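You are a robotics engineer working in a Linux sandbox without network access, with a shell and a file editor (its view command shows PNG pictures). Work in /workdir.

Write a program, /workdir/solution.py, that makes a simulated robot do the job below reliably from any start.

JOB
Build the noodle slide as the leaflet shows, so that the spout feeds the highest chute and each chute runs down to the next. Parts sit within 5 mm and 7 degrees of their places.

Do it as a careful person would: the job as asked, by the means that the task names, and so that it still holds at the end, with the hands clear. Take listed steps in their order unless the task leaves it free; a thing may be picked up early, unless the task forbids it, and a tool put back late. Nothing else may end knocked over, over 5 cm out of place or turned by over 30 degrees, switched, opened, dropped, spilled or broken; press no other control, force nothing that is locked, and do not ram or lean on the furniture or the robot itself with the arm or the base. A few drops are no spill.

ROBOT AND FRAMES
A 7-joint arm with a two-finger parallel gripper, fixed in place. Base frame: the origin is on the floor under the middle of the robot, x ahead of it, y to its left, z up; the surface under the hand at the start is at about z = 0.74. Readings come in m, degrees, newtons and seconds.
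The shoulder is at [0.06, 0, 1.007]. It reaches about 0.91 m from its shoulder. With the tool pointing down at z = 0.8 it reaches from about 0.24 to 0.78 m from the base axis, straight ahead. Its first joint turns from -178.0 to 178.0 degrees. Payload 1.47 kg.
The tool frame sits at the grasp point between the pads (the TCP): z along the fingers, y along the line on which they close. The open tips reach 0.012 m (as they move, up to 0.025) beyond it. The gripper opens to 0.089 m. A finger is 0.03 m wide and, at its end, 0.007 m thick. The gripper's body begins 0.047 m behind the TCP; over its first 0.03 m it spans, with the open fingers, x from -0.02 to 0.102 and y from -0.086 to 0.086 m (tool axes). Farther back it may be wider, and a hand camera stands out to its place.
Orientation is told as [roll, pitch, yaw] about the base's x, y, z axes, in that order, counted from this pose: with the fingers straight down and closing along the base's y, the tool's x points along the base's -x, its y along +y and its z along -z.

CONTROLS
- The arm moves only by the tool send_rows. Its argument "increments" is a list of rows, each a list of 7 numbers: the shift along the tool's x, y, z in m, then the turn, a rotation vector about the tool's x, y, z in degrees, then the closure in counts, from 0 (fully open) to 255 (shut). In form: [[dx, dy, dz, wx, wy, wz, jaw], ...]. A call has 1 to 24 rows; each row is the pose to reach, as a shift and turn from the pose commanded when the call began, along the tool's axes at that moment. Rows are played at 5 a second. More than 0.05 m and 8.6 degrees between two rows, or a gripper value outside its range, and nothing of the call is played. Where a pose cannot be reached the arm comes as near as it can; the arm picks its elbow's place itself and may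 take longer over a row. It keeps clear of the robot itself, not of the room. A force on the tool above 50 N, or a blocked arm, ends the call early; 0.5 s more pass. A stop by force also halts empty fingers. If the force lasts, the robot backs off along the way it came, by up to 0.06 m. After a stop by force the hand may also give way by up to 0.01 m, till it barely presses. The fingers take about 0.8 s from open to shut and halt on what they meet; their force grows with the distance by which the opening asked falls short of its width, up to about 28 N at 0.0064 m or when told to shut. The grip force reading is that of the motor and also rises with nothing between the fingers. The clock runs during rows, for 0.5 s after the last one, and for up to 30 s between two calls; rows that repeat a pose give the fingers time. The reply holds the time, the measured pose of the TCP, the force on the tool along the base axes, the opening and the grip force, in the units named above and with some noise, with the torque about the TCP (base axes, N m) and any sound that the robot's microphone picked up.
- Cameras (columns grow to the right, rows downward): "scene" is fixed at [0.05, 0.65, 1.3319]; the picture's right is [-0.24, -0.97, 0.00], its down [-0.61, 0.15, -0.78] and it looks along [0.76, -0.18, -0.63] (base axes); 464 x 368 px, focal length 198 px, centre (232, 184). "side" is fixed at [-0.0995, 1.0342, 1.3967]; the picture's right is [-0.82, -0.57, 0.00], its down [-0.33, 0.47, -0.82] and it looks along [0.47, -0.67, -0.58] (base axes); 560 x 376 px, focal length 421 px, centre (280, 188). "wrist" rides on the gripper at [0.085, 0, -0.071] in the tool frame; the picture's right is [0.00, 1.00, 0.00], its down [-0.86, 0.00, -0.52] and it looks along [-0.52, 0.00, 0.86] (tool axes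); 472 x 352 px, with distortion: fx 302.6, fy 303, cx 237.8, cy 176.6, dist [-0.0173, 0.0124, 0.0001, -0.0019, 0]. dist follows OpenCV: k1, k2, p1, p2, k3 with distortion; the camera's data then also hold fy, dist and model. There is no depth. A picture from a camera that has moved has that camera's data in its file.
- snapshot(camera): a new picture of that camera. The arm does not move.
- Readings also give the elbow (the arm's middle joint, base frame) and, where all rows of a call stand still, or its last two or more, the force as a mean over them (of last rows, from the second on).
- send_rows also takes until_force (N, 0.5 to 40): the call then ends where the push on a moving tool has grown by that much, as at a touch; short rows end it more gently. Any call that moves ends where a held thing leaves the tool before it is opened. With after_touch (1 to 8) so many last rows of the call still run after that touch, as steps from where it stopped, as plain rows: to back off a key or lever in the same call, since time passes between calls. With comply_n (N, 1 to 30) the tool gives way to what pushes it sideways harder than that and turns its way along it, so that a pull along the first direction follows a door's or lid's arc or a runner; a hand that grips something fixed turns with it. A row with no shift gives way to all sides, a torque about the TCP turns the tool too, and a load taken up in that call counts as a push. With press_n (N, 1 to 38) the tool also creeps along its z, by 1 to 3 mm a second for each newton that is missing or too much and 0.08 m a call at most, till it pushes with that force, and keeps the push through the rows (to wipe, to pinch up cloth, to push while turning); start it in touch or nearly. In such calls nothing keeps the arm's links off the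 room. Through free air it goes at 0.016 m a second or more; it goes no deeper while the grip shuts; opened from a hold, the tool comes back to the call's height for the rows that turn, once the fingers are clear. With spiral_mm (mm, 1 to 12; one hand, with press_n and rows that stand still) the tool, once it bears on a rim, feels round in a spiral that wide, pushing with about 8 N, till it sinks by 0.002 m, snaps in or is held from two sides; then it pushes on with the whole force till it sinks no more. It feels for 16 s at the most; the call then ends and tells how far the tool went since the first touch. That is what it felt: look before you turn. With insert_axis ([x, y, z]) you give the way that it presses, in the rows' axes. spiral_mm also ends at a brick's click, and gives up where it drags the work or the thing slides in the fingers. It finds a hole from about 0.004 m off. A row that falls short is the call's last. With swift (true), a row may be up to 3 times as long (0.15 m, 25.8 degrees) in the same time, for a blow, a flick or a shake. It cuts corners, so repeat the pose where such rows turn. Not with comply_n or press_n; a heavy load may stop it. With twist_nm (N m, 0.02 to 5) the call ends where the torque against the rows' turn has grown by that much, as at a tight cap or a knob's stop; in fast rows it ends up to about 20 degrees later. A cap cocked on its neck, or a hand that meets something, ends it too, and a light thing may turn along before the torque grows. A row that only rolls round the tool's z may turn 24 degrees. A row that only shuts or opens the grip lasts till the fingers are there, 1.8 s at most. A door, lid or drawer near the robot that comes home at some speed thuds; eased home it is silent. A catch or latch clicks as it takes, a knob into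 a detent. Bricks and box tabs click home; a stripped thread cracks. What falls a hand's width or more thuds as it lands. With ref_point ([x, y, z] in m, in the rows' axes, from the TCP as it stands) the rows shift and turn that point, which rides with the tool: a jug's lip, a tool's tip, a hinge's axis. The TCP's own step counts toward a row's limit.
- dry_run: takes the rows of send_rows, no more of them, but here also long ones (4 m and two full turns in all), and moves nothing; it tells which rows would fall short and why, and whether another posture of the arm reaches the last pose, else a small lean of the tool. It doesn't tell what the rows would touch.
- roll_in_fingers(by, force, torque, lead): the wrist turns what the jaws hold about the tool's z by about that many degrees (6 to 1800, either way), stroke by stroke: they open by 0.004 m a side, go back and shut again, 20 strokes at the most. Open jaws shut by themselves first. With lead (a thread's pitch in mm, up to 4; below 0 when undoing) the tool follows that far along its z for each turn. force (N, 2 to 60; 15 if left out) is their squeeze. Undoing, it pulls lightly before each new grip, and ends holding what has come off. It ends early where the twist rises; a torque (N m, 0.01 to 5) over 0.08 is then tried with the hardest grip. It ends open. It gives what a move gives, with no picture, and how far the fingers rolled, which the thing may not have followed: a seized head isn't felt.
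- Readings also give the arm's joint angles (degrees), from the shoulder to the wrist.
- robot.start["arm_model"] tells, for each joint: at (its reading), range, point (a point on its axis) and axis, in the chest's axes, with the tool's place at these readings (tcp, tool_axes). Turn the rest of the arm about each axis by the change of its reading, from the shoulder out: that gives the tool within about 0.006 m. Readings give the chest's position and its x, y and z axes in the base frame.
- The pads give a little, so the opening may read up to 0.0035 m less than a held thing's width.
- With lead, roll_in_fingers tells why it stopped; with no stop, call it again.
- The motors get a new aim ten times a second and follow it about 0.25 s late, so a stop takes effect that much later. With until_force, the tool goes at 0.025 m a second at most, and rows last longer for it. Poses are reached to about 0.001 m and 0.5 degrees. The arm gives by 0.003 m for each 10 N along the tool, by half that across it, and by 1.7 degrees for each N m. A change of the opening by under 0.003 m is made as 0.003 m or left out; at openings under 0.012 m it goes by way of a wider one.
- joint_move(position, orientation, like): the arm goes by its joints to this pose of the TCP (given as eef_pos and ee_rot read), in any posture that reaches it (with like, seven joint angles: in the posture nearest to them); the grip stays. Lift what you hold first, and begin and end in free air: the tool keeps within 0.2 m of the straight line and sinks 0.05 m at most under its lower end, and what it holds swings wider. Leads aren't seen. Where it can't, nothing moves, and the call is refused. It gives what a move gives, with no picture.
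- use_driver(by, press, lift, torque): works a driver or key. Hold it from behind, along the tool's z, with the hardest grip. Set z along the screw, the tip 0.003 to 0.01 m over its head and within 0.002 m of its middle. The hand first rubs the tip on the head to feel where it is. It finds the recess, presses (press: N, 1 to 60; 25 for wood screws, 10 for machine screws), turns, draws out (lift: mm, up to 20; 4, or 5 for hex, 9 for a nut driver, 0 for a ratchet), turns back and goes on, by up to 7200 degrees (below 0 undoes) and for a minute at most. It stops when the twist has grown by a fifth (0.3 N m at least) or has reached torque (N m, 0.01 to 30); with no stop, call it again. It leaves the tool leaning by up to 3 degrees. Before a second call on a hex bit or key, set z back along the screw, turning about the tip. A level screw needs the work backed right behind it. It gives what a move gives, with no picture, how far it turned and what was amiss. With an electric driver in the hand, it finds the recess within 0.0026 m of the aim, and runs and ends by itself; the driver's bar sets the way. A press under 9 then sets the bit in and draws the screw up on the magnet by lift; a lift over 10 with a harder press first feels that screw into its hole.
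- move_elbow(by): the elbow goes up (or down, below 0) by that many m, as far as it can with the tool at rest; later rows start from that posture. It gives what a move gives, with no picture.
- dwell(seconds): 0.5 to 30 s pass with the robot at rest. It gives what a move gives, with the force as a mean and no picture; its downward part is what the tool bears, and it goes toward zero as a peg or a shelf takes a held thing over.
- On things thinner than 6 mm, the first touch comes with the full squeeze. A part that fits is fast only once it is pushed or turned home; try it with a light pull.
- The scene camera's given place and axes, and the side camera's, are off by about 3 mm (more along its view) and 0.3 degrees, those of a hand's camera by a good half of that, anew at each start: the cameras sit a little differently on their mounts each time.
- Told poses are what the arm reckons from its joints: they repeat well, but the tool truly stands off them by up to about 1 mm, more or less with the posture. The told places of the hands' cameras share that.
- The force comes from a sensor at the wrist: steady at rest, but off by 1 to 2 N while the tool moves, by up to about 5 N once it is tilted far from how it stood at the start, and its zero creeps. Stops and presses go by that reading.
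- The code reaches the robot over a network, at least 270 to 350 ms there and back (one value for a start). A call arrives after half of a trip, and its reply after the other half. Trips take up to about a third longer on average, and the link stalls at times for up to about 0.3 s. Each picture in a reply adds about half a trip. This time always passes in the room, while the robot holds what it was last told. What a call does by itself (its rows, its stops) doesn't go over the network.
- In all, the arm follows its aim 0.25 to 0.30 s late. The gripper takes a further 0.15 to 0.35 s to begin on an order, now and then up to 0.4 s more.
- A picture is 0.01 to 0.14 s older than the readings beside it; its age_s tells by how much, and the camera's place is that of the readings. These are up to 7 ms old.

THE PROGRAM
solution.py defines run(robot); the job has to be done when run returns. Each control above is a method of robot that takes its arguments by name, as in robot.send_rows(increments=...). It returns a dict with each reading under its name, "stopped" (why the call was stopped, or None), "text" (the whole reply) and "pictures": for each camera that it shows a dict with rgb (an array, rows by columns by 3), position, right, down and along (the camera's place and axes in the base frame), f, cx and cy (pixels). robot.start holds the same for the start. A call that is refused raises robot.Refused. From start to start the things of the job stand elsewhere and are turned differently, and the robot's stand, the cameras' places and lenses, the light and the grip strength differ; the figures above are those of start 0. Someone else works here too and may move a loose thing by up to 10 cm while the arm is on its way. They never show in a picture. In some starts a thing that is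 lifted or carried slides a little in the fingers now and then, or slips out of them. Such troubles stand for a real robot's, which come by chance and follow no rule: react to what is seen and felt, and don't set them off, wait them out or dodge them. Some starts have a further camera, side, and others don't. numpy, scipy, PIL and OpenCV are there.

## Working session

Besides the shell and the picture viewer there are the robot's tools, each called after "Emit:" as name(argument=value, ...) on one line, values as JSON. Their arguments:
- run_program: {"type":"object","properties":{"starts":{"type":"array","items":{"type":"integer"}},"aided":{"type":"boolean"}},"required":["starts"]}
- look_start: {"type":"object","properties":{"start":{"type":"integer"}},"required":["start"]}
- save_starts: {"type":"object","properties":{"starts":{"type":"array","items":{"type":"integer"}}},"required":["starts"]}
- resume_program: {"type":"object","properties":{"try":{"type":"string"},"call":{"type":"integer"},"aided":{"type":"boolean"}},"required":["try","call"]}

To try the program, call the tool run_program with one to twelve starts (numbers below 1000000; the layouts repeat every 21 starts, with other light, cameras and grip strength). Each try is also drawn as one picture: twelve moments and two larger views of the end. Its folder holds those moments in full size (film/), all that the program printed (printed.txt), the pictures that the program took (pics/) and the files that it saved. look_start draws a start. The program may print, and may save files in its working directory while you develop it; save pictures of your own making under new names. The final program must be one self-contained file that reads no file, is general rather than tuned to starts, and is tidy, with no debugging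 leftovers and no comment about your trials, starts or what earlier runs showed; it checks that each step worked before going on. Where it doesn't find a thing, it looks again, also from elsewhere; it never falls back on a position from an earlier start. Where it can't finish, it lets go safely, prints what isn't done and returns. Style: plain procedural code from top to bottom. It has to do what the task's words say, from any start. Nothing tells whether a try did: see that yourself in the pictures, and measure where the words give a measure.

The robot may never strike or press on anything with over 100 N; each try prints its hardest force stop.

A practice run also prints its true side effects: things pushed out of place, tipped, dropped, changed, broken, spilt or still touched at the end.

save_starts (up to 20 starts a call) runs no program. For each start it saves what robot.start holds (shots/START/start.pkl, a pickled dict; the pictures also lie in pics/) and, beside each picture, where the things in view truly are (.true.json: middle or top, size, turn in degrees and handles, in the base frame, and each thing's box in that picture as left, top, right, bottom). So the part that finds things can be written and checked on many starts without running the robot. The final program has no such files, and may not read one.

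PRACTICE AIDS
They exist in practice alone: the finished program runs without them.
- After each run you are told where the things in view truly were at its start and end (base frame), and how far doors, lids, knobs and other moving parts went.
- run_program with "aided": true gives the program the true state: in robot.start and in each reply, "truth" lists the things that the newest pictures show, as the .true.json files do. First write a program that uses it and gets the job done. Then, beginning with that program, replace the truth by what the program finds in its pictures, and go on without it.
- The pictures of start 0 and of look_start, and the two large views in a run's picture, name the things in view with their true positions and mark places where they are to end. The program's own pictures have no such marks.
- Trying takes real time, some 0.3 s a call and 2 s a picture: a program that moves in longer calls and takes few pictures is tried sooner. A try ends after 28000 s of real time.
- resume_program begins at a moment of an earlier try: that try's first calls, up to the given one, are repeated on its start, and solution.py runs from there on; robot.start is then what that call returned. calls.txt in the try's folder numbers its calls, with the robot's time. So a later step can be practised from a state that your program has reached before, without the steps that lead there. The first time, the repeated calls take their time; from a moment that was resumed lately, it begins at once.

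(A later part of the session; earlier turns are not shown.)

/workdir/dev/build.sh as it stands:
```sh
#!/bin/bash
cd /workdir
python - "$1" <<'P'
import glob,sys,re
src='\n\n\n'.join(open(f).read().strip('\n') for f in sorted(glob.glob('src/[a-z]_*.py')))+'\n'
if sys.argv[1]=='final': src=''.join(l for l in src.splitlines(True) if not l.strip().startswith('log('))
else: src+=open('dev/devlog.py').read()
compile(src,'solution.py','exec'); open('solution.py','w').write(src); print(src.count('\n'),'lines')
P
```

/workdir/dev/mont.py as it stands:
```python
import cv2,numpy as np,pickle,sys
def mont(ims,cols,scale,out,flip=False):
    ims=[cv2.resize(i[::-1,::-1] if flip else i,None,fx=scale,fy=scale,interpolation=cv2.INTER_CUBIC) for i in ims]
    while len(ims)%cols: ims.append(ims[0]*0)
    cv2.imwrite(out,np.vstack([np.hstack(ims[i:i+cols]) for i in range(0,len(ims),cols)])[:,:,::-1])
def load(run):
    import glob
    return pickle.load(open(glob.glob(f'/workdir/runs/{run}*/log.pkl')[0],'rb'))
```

```bash
cd /workdir; cat src/h_job.py
```

```text
# ---------------------------------------------------------------- picking and putting

IN_HAND = [0.003, 0.0008, 0.003, 0.02, 0.1, 0.05]


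def pads_frame(T):
    """A frame between the pads with y along the closing line and z as near as can be to the part's axis."""
    axes = tool() @ frame(z=0.012)
    x = unit(np.cross(axes[:3, 1], T[:3, 2]) + 0.01 * axes[:3, 0])
    axes[:3, 0], axes[:3, 2] = x, np.cross(x, axes[:3, 1])
    return axes


def approach(part, step):
    """Takes the open hand to the part and looks closely; plans anew till the plan suits what it sees."""
    for look in range(4):
        plan, before = plan_move(part, step), part.T
        log('==', step.name, 'seat' if plan.seating else 'move', 'price %.1f grip %.1f' % (plan.price, plan.grip.cost))
        set_jaw(min(opening(plan.grip), FULL_OPEN * (1 - S.jaw / 255)))
        if not travel(before @ plan.grip.at @ frame(z=-APPROACH), plan.q_pick[2], world()):
            raise Trouble(f'no way to the {part.kind}')
        set_jaw(opening(plan.grip))
        view = snap()
        refit(part, [view], ON_TABLE if upright(before) else PROPPED)
        log('near', part=part, T=part.T, view=view)
        if part.T is None:
            doubt(part, before)
            raise Trouble(f'the {part.kind} is not where it was')
        if part.place is not None:
            return None
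        if np.linalg.norm((part.T - before)[:3, 3]) < 0.008 and angle_between(part.T, before) < 7:
            return plan
    raise Trouble(f'the {part.kind} is not seen clearly')


def still_there(part):
    """Whether a new picture shows the part where it was."""
    view, others = snap(), things(part)
    T = fit(part.kind, part.T, [view], SNUG, others, reaches=(8, *FINE))
    log('there %.2f' % confidence(part.kind, T, [view], others), part=part, T=T, view=view)
    return confidence(part.kind, T, [view], others) > 0.34


def pick(part, grip):
    """Grips the part, measures how it sits in the fingers and lifts it."""
    goal, others = part.T @ grip.at, things(part)
    for gap in (0.045, 0):
        if line(goal @ frame(z=-gap), 0.01, until_force=6) or not still_there(part):
            line(goal @ frame(z=-APPROACH))
            raise Trouble(f'the {part.kind} is not where it was')
    set_jaw(0)
    width = S.reading['grip_width']
    if abs(width - grip.width) > 0.005:
        log('width %.1f/%.1f' % (width * 1e3, grip.width * 1e3))
        set_jaw(opening(grip))
        raise Trouble(f'the fingers missed the {part.kind}')
    view, T = snap(), shifted(part.T, tool()[:3, 1] * ((tool() - goal)[:3, 3] @ tool()[:3, 1]))
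    axes = pads_frame(T)
    T = fit(part.kind, T, [view], [0.003, 0.0015, 0.001, 0.005, 0.005, 0.12], others, axes)
    seen = fit(part.kind, T, [view], IN_HAND if grip.seats else IN_HAND[:3] + [0.1] * 3, others, axes)
    part.score = confidence(part.kind, seen, [view], others)
    T = seen if part.score > confidence(part.kind, T, [view], others) + 0.05 else T
    part.in_hand, part.bias, part.width, S.held = inverse(tool()) @ T, inverse(seen) @ T, width, part
    log('held %.2f w %.1f/%.1f' % (part.score, width * 1e3, grip.width * 1e3), 'moved' * (T is seen), part=part, T=T, view=view, bias=part.bias)
    line(shifted(S.aim, [0, 0, LIFT]), 0.006)


def slides(kind, T, axes, view):
    """The frames, slid and pivoted from T between the pads, that lay most of the part's edges on edges in the picture."""
    model, camera = S.shapes[kind], to_camera(view)
    edges = cv2.Canny(view.image.astype(np.uint8), 14, 28, L2gradient=True) > 0
    gy, gx = np.gradient(view.image, axis=(0, 1))
    heading = np.arctan2(2 * (gx * gy).sum(2), (gx * gx - gy * gy).sum(2))
    near = np.array([np.exp(-0.5 * (ndimage.distance_transform_edt(~(edges & (np.cos(heading - k * np.pi / 6) > 0.8))) / 2.5) ** 2)
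                     for k in range(12)])
    shifts, found = np.mgrid[-0.015:0.016:0.0015, 0:1, -0.006:0.005:0.0015].reshape(3, -1).T @ axes[:3, :3].T, []
    for pitch in range(-60, 61, 3):
        for z in (-0.024, -0.012, 0, 0.012):
            at = axes @ frame(z=z, pitch=pitch) @ inverse(axes) @ T
            shown = visible_edges(kind, at, view)[::2]
            points = apply(camera @ at, model.edge[shown])
            along = pixels(view, apply(camera @ at, model.edge[shown] + 1e-4 * model.along[shown])) - pixels(view, points)
            sector = (np.arctan2(along[:, 0], -along[:, 1]) * 12 / np.pi).round().astype(int) % 12
            points = points + (shifts @ camera[:3, :3].T)[:, None]
            spots = np.clip(pixels(view, points).round().astype(int), 0, np.array(view.size) - 1)
            merit = ((near[sector, spots[..., 1], spots[..., 0]] - 0.4) * in_picture(view, points)).sum(1)
            found.append((merit.max(), shifted(at, shifts[merit.argmax()])))
    return [at for _, at in heapq.nlargest(8, found, lambda option: option[0])]


def between_pads(part, T):
    """Whether a part in this frame would fill the gap between the pads."""
    x, y, z = apply(inverse(tool()) @ T, S.shapes[part.kind].skin).T
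    inside = y[(abs(x) < 0.016) & (z < tip_depth(part.width) + 0.001) & (z > -0.03)]
    return len(inside) > 3 and np.ptp(inside) > part.width - 0.003


def evidence(kind, T, view, others):
    score, count = edge_score(kind, T, [view], others)
    return (score - 0.25) * np.sqrt(count)


def look_in_hand(part, view):
    """Measures anew how the part sits in the fingers; returns how far it has slid (m)."""
    before = tool() @ part.in_hand
    axes, others = pads_frame(before), things()
    guess = before @ inverse(part.bias)
    options = [fit(part.kind, guess, [view], IN_HAND, others, axes, FINE)]
    options += [fit(part.kind, T, [view], IN_HAND, others, axes, (8, *FINE)) for T in slides(part.kind, guess, axes, view)]
    seen = max(options, key=lambda T: evidence(part.kind, T, view, others) + (0.5 if T is options[0] else 0 if between_pads(part, T) else -9))
    score = confidence(part.kind, seen, [view], others)
    after = seen @ part.bias
    part.in_hand = inverse(tool()) @ after
    skin = S.shapes[part.kind].skin
    slid = np.linalg.norm(apply(after, skin) - apply(before, skin), axis=1).max()
    log('hand %.2f slid %.1f' % (score, slid * 1e3), part=part, T=after, view=view)
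    return slid


def go_over(part, goals):
    """Carries the held part to just over the easiest of the goals; returns which."""
    cloud = world()
    tools = np.array(goals) @ inverse(part.in_hand)
    q, cost = reach(tools, HOVER, RETREAT)
    cost += abs(q[0, :, 6] - joints()[6]) / 200
    for k in np.flatnonzero(np.isfinite(cost)):
        cost[k] += crowding(q[:, k], part.width + RELEASE, cloud, 0.001)
    for k in np.argsort(cost)[:min(3, np.isfinite(cost).sum())]:
        hovers = np.array([shifted(tools[k], [0, 0, HOVER + more]) for more in (0.016, 0.008, 0)])
        over, ok = solve(hovers, q[1, k], 12)
        if travel(hovers[ok.argmax()], over[ok.argmax()], cloud):
            return k
    raise Trouble(f'no way to put down the {part.kind}')


def gap_under(part, goal):
    return (tool() @ part.in_hand)[2, 3] - goal[2, 3]


def lower(part, goal, height):
    """Brings the held part to this height over the goal, and from there down till it touches."""
    end = goal @ inverse(part.in_hand)
    if not line(shifted(end, [0, 0, height + 0.006]), 0.005, until_force=5):
        line(shifted(end, [0, 0, -0.003]), 0.003, until_force=4)
    log('gap %.1f' % (gap_under(part, goal) * 1e3))


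def press(part, force, rows, turn=0):
    """Presses the held part downward, giving way sideways, while it turns by some degrees about its axis."""
    up = tool()[2, :3]
    increments = [[0, 0, 0, *(up * turn * min(1, k / 3)).tolist(), S.jaw] for k in range(1, rows + 1)]
    take_reading(S.robot.send_rows(increments=increments, press_n=force, comply_n=1.5, insert_axis=(-up).tolist(),
                                   ref_point=part.in_hand[:3, 3].tolist()))


def ease_in(part, goal, depth):
    """Lets the lead-in of the seat guide the part home under a light push, turning it a little to and fro."""
    lever = np.linalg.norm(((tool() @ part.in_hand) - pads_frame(goal))[:2, 3])
    for turn in (0, 3.5, -7, 10.5, -14):
        press(part, float(np.clip(0.2 / (lever + 0.001), 3, 8)), 14 if turn == 0 else 9, turn)
        log('press %.1f: %.1f' % (turn, gap_under(part, goal) * 1e3), ((inverse(goal) @ tool() @ part.in_hand)[:2, 3] * 1e3).round(1))
        if gap_under(part, goal) < depth / 2:
            press(part, float(np.clip(0.2 / (lever + 0.001), 3, 8)), 4)
            break
        if gap_under(part, goal) > depth + 0.002:
            break
    press(part, 1, 6)


def let_go(part, T):
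    """Opens the fingers, draws them back and looks where the part has ended."""
    part.T, S.held = T, None
    set_jaw(part.width + RELEASE)
    line(S.aim @ frame(z=-RETREAT), 0.008)
    view = snap()
    if not upright(T) and (basin := fit_basin(S.basin, [view])) is not None:
        part.T = basin @ inverse(S.basin) @ T
        set_basin(basin)
    refit(part, [view], ON_TABLE if upright(T) else PROPPED)
    log('put', part=part, T=part.T, view=view)


def seat(part, step):
    """Seats the held part in its place; where it does not go in, looks again and tries a little to the side."""
    depth = {'strainer': 0.007, 'pump': 0.011}.get(part.kind, 0.014)
    asides = [np.zeros(3), *circle(0.0025, 0, 5)[[0, 2, 4, 1, 3]]]
    for attempt in range(10):
        place = step.places[go_over(part, S.basin @ step.places)]
        view = snap()
        slid = look_in_hand(part, view)
        basin = fit_basin(S.basin, [view])
        if basin is None:
            raise Trouble('the basin is not where it was')
        set_basin(basin)
        if slid > 0.005:
            continue
        goal = S.basin @ place
        lower(part, shifted(goal, asides.pop(0)), depth)
        if 0.003 < gap_under(part, goal) < depth + 0.004:
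            ease_in(part, goal, depth)
        look_in_hand(part, snap())
        if gap_under(part, goal) < max(0.004, depth / 2) and tilt_of(tool() @ part.in_hand) < 8:
            return let_go(part, goal)
        line(shifted(tool(), [0, 0, max(0.008, HOVER - gap_under(part, goal))]), 0.006)
        if not asides:
            break
    raise Trouble(f'the {part.kind} does not go in')


def set_down(part, goals):
    """Puts the held part on the table in one of these frames."""
    for attempt in range(3):
        goal = goals[go_over(part, goals)]
        if look_in_hand(part, snap()) < 0.004:
            break
    lower(part, goal, 0.006)
    let_go(part, goal)


def free_hand():
    """Gets rid of a held part gently: on a free spot if there is a way to one, else on whatever lies below."""
    for rests in ([(0, 0)], RESTS[S.held.kind]) if S.held else ():
        for spot in islice(free_spots(S.held, tool()[:3, 3]), 3):
            try:
                return set_down(S.held, rests_at(S.held, spot, rests))
            except Trouble as trouble:
                print(trouble)
                if not S.held:
                    return
    if S.held:
        part, S.held = S.held, None
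        line(shifted(tool(), [0, 0, TABLE + 0.03 - tool()[2, 3]]), 0.015, until_force=5)
        set_jaw(part.width + 0.015)
        part.T = None


# ---------------------------------------------------------------- the job

def done(step):
    return any(part.kind == step.kind and part.place is not None and np.allclose(part.place[:3, 3], step.places[0][:3, 3]) for part in S.parts)


def do_step(step):
    """Moves a part once: into its place, or to where it can be gripped better."""
    loose = [part for part in S.parts if part.kind == step.kind and part.T is not None and part.place is None]
    if not loose:
        raise Trouble(f'no {step.kind} in sight')
    part = min(loose, key=lambda part: np.linalg.norm(part.T[:2, 3] - S.shoulder[:2]))
    S.focus = part.T[:3, 3]
    plan = approach(part, step)
    if plan:
        pick(part, plan.grip)
        S.focus = None
        seat(part, step) if plan.seating else set_down(part, [plan.goal])
        if part.T is None or (plan.seating and part.place is None):
            raise Trouble(f'the {part.kind} did not stay in its place')


def start_up(robot):
    S.robot, S.reading, S.jaw, S.held, S.focus = robot, robot.start, 0, None, None
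    S.arm = {key: np.array(value, float) for key, value in robot.start['arm_model'].items()}
    S.chest = np.array(robot.start['chest position'])
    S.shoulder = S.chest + S.arm['point'][1]
    S.mount, S.trim = inverse(tool()) @ camera_frame(robot.start['pictures']['wrist']), np.eye(4)
    S.aim, S.shapes, S.steps = tool(), kit_shapes(), steps()
    S.grips = {kind: grips(kind) for kind in RESTS}
    S.basin, S.clutter, S.floor, S.surveyed = None, np.zeros((1, 3)), TABLE, False
    S.parts, S.mirages = [], []


def run(robot):
    start_up(robot)
    troubles, unsure, checked = 0, False, False
    for turn in range(70):
        try:
            free_hand()
            if not S.surveyed:
                first_look()
            elif unsure:
                take_stock(tool()[:3, 3] if S.focus is None else S.focus)
            step, unsure = next((step for step in S.steps if not done(step)), None), False
            if step:
                checked = False
                do_step(step)
            elif checked:
                break
            else:
                take_stock(S.basin[:3, 3])
                checked = True
        except Trouble as trouble:
            print(trouble)
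            troubles, unsure = troubles + 1, True
            if troubles > 10:
                break
    try:
        free_hand()
        rise()
    except Trouble as trouble:
        print(trouble)
    missing = [step.name for step in S.steps if not done(step)]
    print('not done: ' + ', '.join(missing) if missing else 'the noodle slide is built')
    log('end')
```

```bash
cd /workdir; dev/build.sh dev; cat dev/devlog.py; cat dev/lib.py; cat dev/prog_drop.py; cat dev/tr.sh
```

```text
1490 lines


# ---- dev logging
import pickle, time as _time
LOGS = []
_KIND = {'chute': 'bamboo chute', 'strainer': 'noodle strainer', 'pump': 'water pump', 'riser': 'riser pipe', 'spout': 'spout head'}
_MID = {'short post': (0, 0, .032), 'medium post': (0, 0, .0535), 'tall post': (0, 0, .075), 'riser': (0, 0, .083), 'pump': (0, 0, .027), 'strainer': (0, 0, .024), 'spout': (.018, 0, .016), 'chute': (0, 0, .026)}
def _slim(v): return dict(rgb=v.rgb, told=v.told, K=v.K, depth=v.depth.astype(np.float16)[v.fingers], fingers=np.packbits(v.fingers))
def log(*a, quiet=False, part=None, T=None, view=None, views=None, **more):
    txt = ' '.join(str(x) for x in a)[:150]
    truth = getattr(S, 'truth', None)
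    if part is not None and T is not None and truth:
        m = apply(T, np.array(_MID[part.kind])); c = [t for t in truth if t['name'] == _KIND.get(part.kind, part.kind)]
        if c:
            t = min(c, key=lambda t: np.linalg.norm(t['centre'] - m)); per = 360 if part.kind in ('chute', 'spout') else 90
            txt += ' err %s yaw %.0f tilt %.0f/%d' % (((m - t['centre']) * 1e3).round().astype(int).tolist(), (yaw_of(T) - t['yaw'] + per / 2) % per - per / 2, tilt_of(T), t['tilt'])
    txt = '%4.0f ' % S.reading['time'] + txt
    LOGS.append(dict(txt=txt, quiet=quiet, kind=part and part.kind, T=T, view=view and _slim(view), views=views and [_slim(v) for v in views], more=more, truth=truth,
                     reading={k: v for k, v in S.reading.items() if k not in ('pictures', 'text', 'truth', 'arm_model')}, basin=S.basin, trim=S.trim, cast=getattr(S, 'cast', None),
                     area=getattr(S, 'area', None), clutter=S.clutter if views else None, held=S.held and (S.held.kind, S.held.in_hand), parts=[(p.kind, p.T, p.place) for p in S.parts]))
    open('trace.txt', 'a').write(txt + '\n')
class _Robot:
    def __init__(s, r): s.r = r; s.start = r.start; s.Refused = r.Refused
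    def __getattr__(s, name):
        def f(**k):
            out = getattr(s.r, name)(**k)
            if out.get('truth'): S.truth = out['truth']
            if out.get('stopped') and 'until_force' not in k: open('trace.txt', 'a').write('STOP %s %s\n' % (name, out['stopped']))
            return out
        return f
_run = run
_print = print
def print(*a):
    log('PRINT', *a); _print(*a)
def run(robot):
    t0 = _time.process_time()
    try: _run(_Robot(robot))
    finally:
        pickle.dump((robot.start, LOGS), open('log.pkl', 'wb')); _print('cpu %.0f' % (_time.process_time() - t0))
import sys,glob,pickle,time,os
sys.path.insert(0,'/workdir/dev')
from mont import *
for f in sorted(glob.glob('/workdir/src/[a-z]_*.py')):
    exec(compile(open(f).read(),f,'exec'))
np.set_printoptions(suppress=True,precision=4,linewidth=200)
LOG=[]
def log(*a,**k): LOG.append(" ".join(map(str,a)))
KIND={'short post':'short post','medium post':'medium post','tall post':'tall post','bamboo chute':'chute','noodle strainer':'strainer','water pump':'pump','riser pipe':'riser','spout head':'spout','slide basin':'basin'}
def init(start):
    S.reading=start; S.jaw=0; S.floor=TABLE
    S.arm={k:np.array(v,float) for k,v in start['arm_model'].items()}; S.chest=np.array(start['chest position']); S.shoulder=S.chest+S.arm['point'][1]
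    S.mount=inverse(tool())@camera_frame(start['pictures']['wrist']); S.trim=np.eye(4)
    if not hasattr(S,'shapes'): S.shapes=kit_shapes()
def survey_data(s):
    L=pickle.load(open(glob.glob(f'/workdir/runs/01[123]_start{s}/log.pkl')[0],'rb'))
    init(L[0][1])
    views=[make_view(r['pictures']['wrist'],FULL_OPEN) for n,r in L[1:]]
    for v,(n,r) in zip(views,L[1:]): v.name=n
    truth=[]
    for n,r in L[::-1]:
        tr=r['truth']
        if any(t['name']=='slide basin' for t in tr): break
    for t in tr:
        k=KIND.get(t['name'])
        if k:
            m=t['centre']; T=frame(m[0],m[1],TABLE,yaw=t['yaw'])
            if k=='spout': T=T@frame(-0.018)
            truth.append((k,T))
    return L,views,truth
def render(view,things):
    lab=np.full(view.size[::-1],255,np.uint8); tris=[];cols=[]
    for k,T in things:
        for kk in ([k,'basin wall'] if k=='basin' else [k]):
            t=apply(to_camera(view)@T,S.shapes[kk].triangles); keep=(np.linalg.det(t)<0)&(t[...,2].min(1)>.03)
            tris.append(t[keep]); cols.append(S.shapes[kk].colours[keep]+(100 if kk=='basin wall' else 0))
    tris=np.vstack(tris); cols=np.concatenate(cols)
    d=np.linalg.norm(tris.mean(1),axis=1)+(cols>=100)*10
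    P=(pixels(view,tris)*16).round().astype(np.int32)
    for i in np.argsort(-d): cv2.fillConvexPoly(lab,P[i],int(cols[i]%100),cv2.LINE_8,4)
    return lab
def overlay(view,things,scale=2,colour=(255,0,0)):
    im=cv2.resize(view.rgb,None,fx=scale,fy=scale,interpolation=cv2.INTER_CUBIC)
    for k,T in things:
        sh=visible_edges(k,T,view); P=(pixels(view,apply(to_camera(view)@T,S.shapes[k].edge[sh]))+.5)*scale-.5
        for p in P: im[int(round(p[1])),int(round(p[0]))]=colour
    return im
def fat(d):
    v=SimpleNamespace(**d); v.size=v.rgb.shape[1::-1]; v.image=cv2.GaussianBlur(v.rgb.astype(np.float32),(0,0),.7)
    v.fingers=np.unpackbits(d['fingers'])[:v.size[0]*v.size[1]].reshape(v.size[::-1])>0
    if 'depth' in d: v.depth=np.ones(v.size[::-1],np.float32); v.depth[v.fingers]=d['depth']
    else:
        m=S.mount; S.mount=nominal(); v.depth=finger_depth(v.K,v.size,v.width); v.fingers=v.depth<1; S.mount=m
    return v
def nominal():
    m=S.mount.copy(); m[:3,3]=.085,0,-.0705; return m
def rigid(e):
    v=fat(e['view'])
    if 'depth' not in e['view']: v.told=tool()@nominal()
    return v
def trace(run):
    run=run.split('/')[0]
    start,L=pickle.load(open(sorted(glob.glob(f'/workdir/runs/{run}*/log.pkl'),key=len)[0],'rb')); init(start); S.steps=steps(); return L
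def restore(e):
    S.reading=e['reading']; S.basin=e['basin']; S.trim=e['trim']; S.cast=e['cast']; S.area=e['area']; S.held=None
    S.parts=[SimpleNamespace(kind=k,T=T,place=p) for k,T,p in e['parts']]
    if e['held']:
        S.held=min([p for p in S.parts if p.kind==e['held'][0] and p.place is None and p.T is not None],key=lambda p:0); S.held.in_hand=e['held'][1]
def rv(T): return np.r_[T[:3,3]*1e3,Rotation.from_matrix(T[:3,:3]).as_rotvec(degrees=True)].round(1)
MID={'short post': (0, 0, .032), 'medium post': (0, 0, .0535), 'tall post': (0, 0, .075), 'riser': (0, 0, .083), 'pump': (0, 0, .027), 'strainer': (0, 0, .024), 'spout': (.018, 0, .016), 'chute': (0, 0, .026)}
def true_T(e,kind,near):
    c=[t for t in e['truth'] if KIND.get(t['name'])==kind]
    if not c: return None,None
    t=min(c,key=lambda t:np.linalg.norm(t['centre']-apply(near,np.array(MID[kind]))))
    return frame(*t['centre'],t['yaw'])@frame(*-np.array(MID[kind])),t['tilt']
def errs(kind,T,G):
    per=360 if kind in('chute','spout') else 90
    return ((apply(T,np.array(MID[kind]))-apply(G,np.array(MID[kind])))*1e3).round(1), 0 if kind=='strainer' else round((yaw_of(T)-yaw_of(G)+per/2)%per-per/2)
def entries(pat,tags,kinds=None):
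    for run in sorted(r for p in pat.split(',') for r in glob.glob('/workdir/runs/'+(p[:-1] if p[-1]=='/' else p+'*')) if os.path.exists(r+'/log.pkl')):
        for e in trace(os.path.basename(run)+'/../'+os.path.basename(run)):
            w=e['txt'].split()
            if w[1] in tags and (kinds is None or e['kind'] in kinds):
                restore(e); e['id']=os.path.basename(run).replace('_start','s')+'@'+w[0]; yield e


def _run(robot):
    start_up(robot); first_look()
    rng = np.random.default_rng(int(abs(S.basin[0, 3]) * 1e6))
    todo = list(zip(S.steps, S.parts))
    for n in rng.permutation(10):
        step, part = todo[n]
        if part.T is None: continue
        try:
            plan = approach(part, step); pick(part, plan.grip)
            for tr in range(8):
                to = (S.basin[:3, 3] - part.T[:3, 3]) * [1, 1, 0] * rng.choice([rng.uniform(0, .5), rng.uniform(0, 1.1)]) + [*rng.normal(0, .02, 2), rng.uniform(.04, .16)]
                goal = shifted(tool(), to) @ frame(pitch=rng.normal(0, 14), roll=rng.normal(0, 10))
                q, ok = solve(goal[None], joints())
                if ok[0] and next(clearances(q, part.width + .012, world(), apply(part.in_hand, S.shapes[part.kind].skin[::3]))) > .01 and travel(goal, q[0], world()): break
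            S.held = None; set_jaw(part.width + 0.006)
        except Trouble as t:
            print(t); S.held = None; set_jaw(FULL_OPEN)
        near, part.T = tool()[:3, 3], None
        rise(); S.floor, views = TABLE + 0.17, []
        for target in [near] * 3 + [S.basin[:3, 3]] * 2: look_at(np.r_[target[:2], TABLE + 0.05], 0.42, views)
        c = [t for t in S.truth if t['name'] == _KIND.get(part.kind, part.kind) and not any(p.T is not None and p.kind == part.kind and np.linalg.norm(p.T[:2, 3] - t['centre'][:2]) < .02 for p in S.parts)]
        if c:
            t = min(c, key=lambda t: np.linalg.norm(t['centre'] - near)); S.floor = TABLE + 0.12
            for _ in range(3): look_at(np.array(t['centre']), 0.3, views)
            log('drop', part.kind, t['centre'], t['tilt'], views=views, part=part, target=t)
            S.clutter = np.vstack([S.clutter, t['centre'] + np.mgrid[-1:1.1:.5, -1:1.1:.5, -1:1.1:.5].reshape(3, -1).T * [.03, .03, .025]])
        S.floor = TABLE
#!/bin/bash
# tr.sh run from to : notable events only (ALL=1 for everything)
F=" line\| snug\| basin score 0.[5-9]\| note .* 0.[5-9]. \(seated\|loose\)\| near\| there 0.[5-9]\|[0-9] put\| stock\| held 0.[5-9]. w [0-9./]* *err\|hand 0.[5-9]. slid [0-2]\.\| gap -\?[0-2]\."
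[ -n "$ALL" ] && F=" line *$"
grep -v "$F" /workdir/runs/$1/trace.txt | awk -v a=${2:-0} -v b=${3:-99999} '($1+0>=a && $1+0<=b) || $1=="STOP"' | sed 's/stopped in row [0-9]*: //; s/; the commanded.*//; s/ tilt 0\/0//; s/, /,/g; s/  */ /g; s/chute on the //; s/price //' | cut -c1-80 | paste -sd'|' | sed 's/| /|/g'
```

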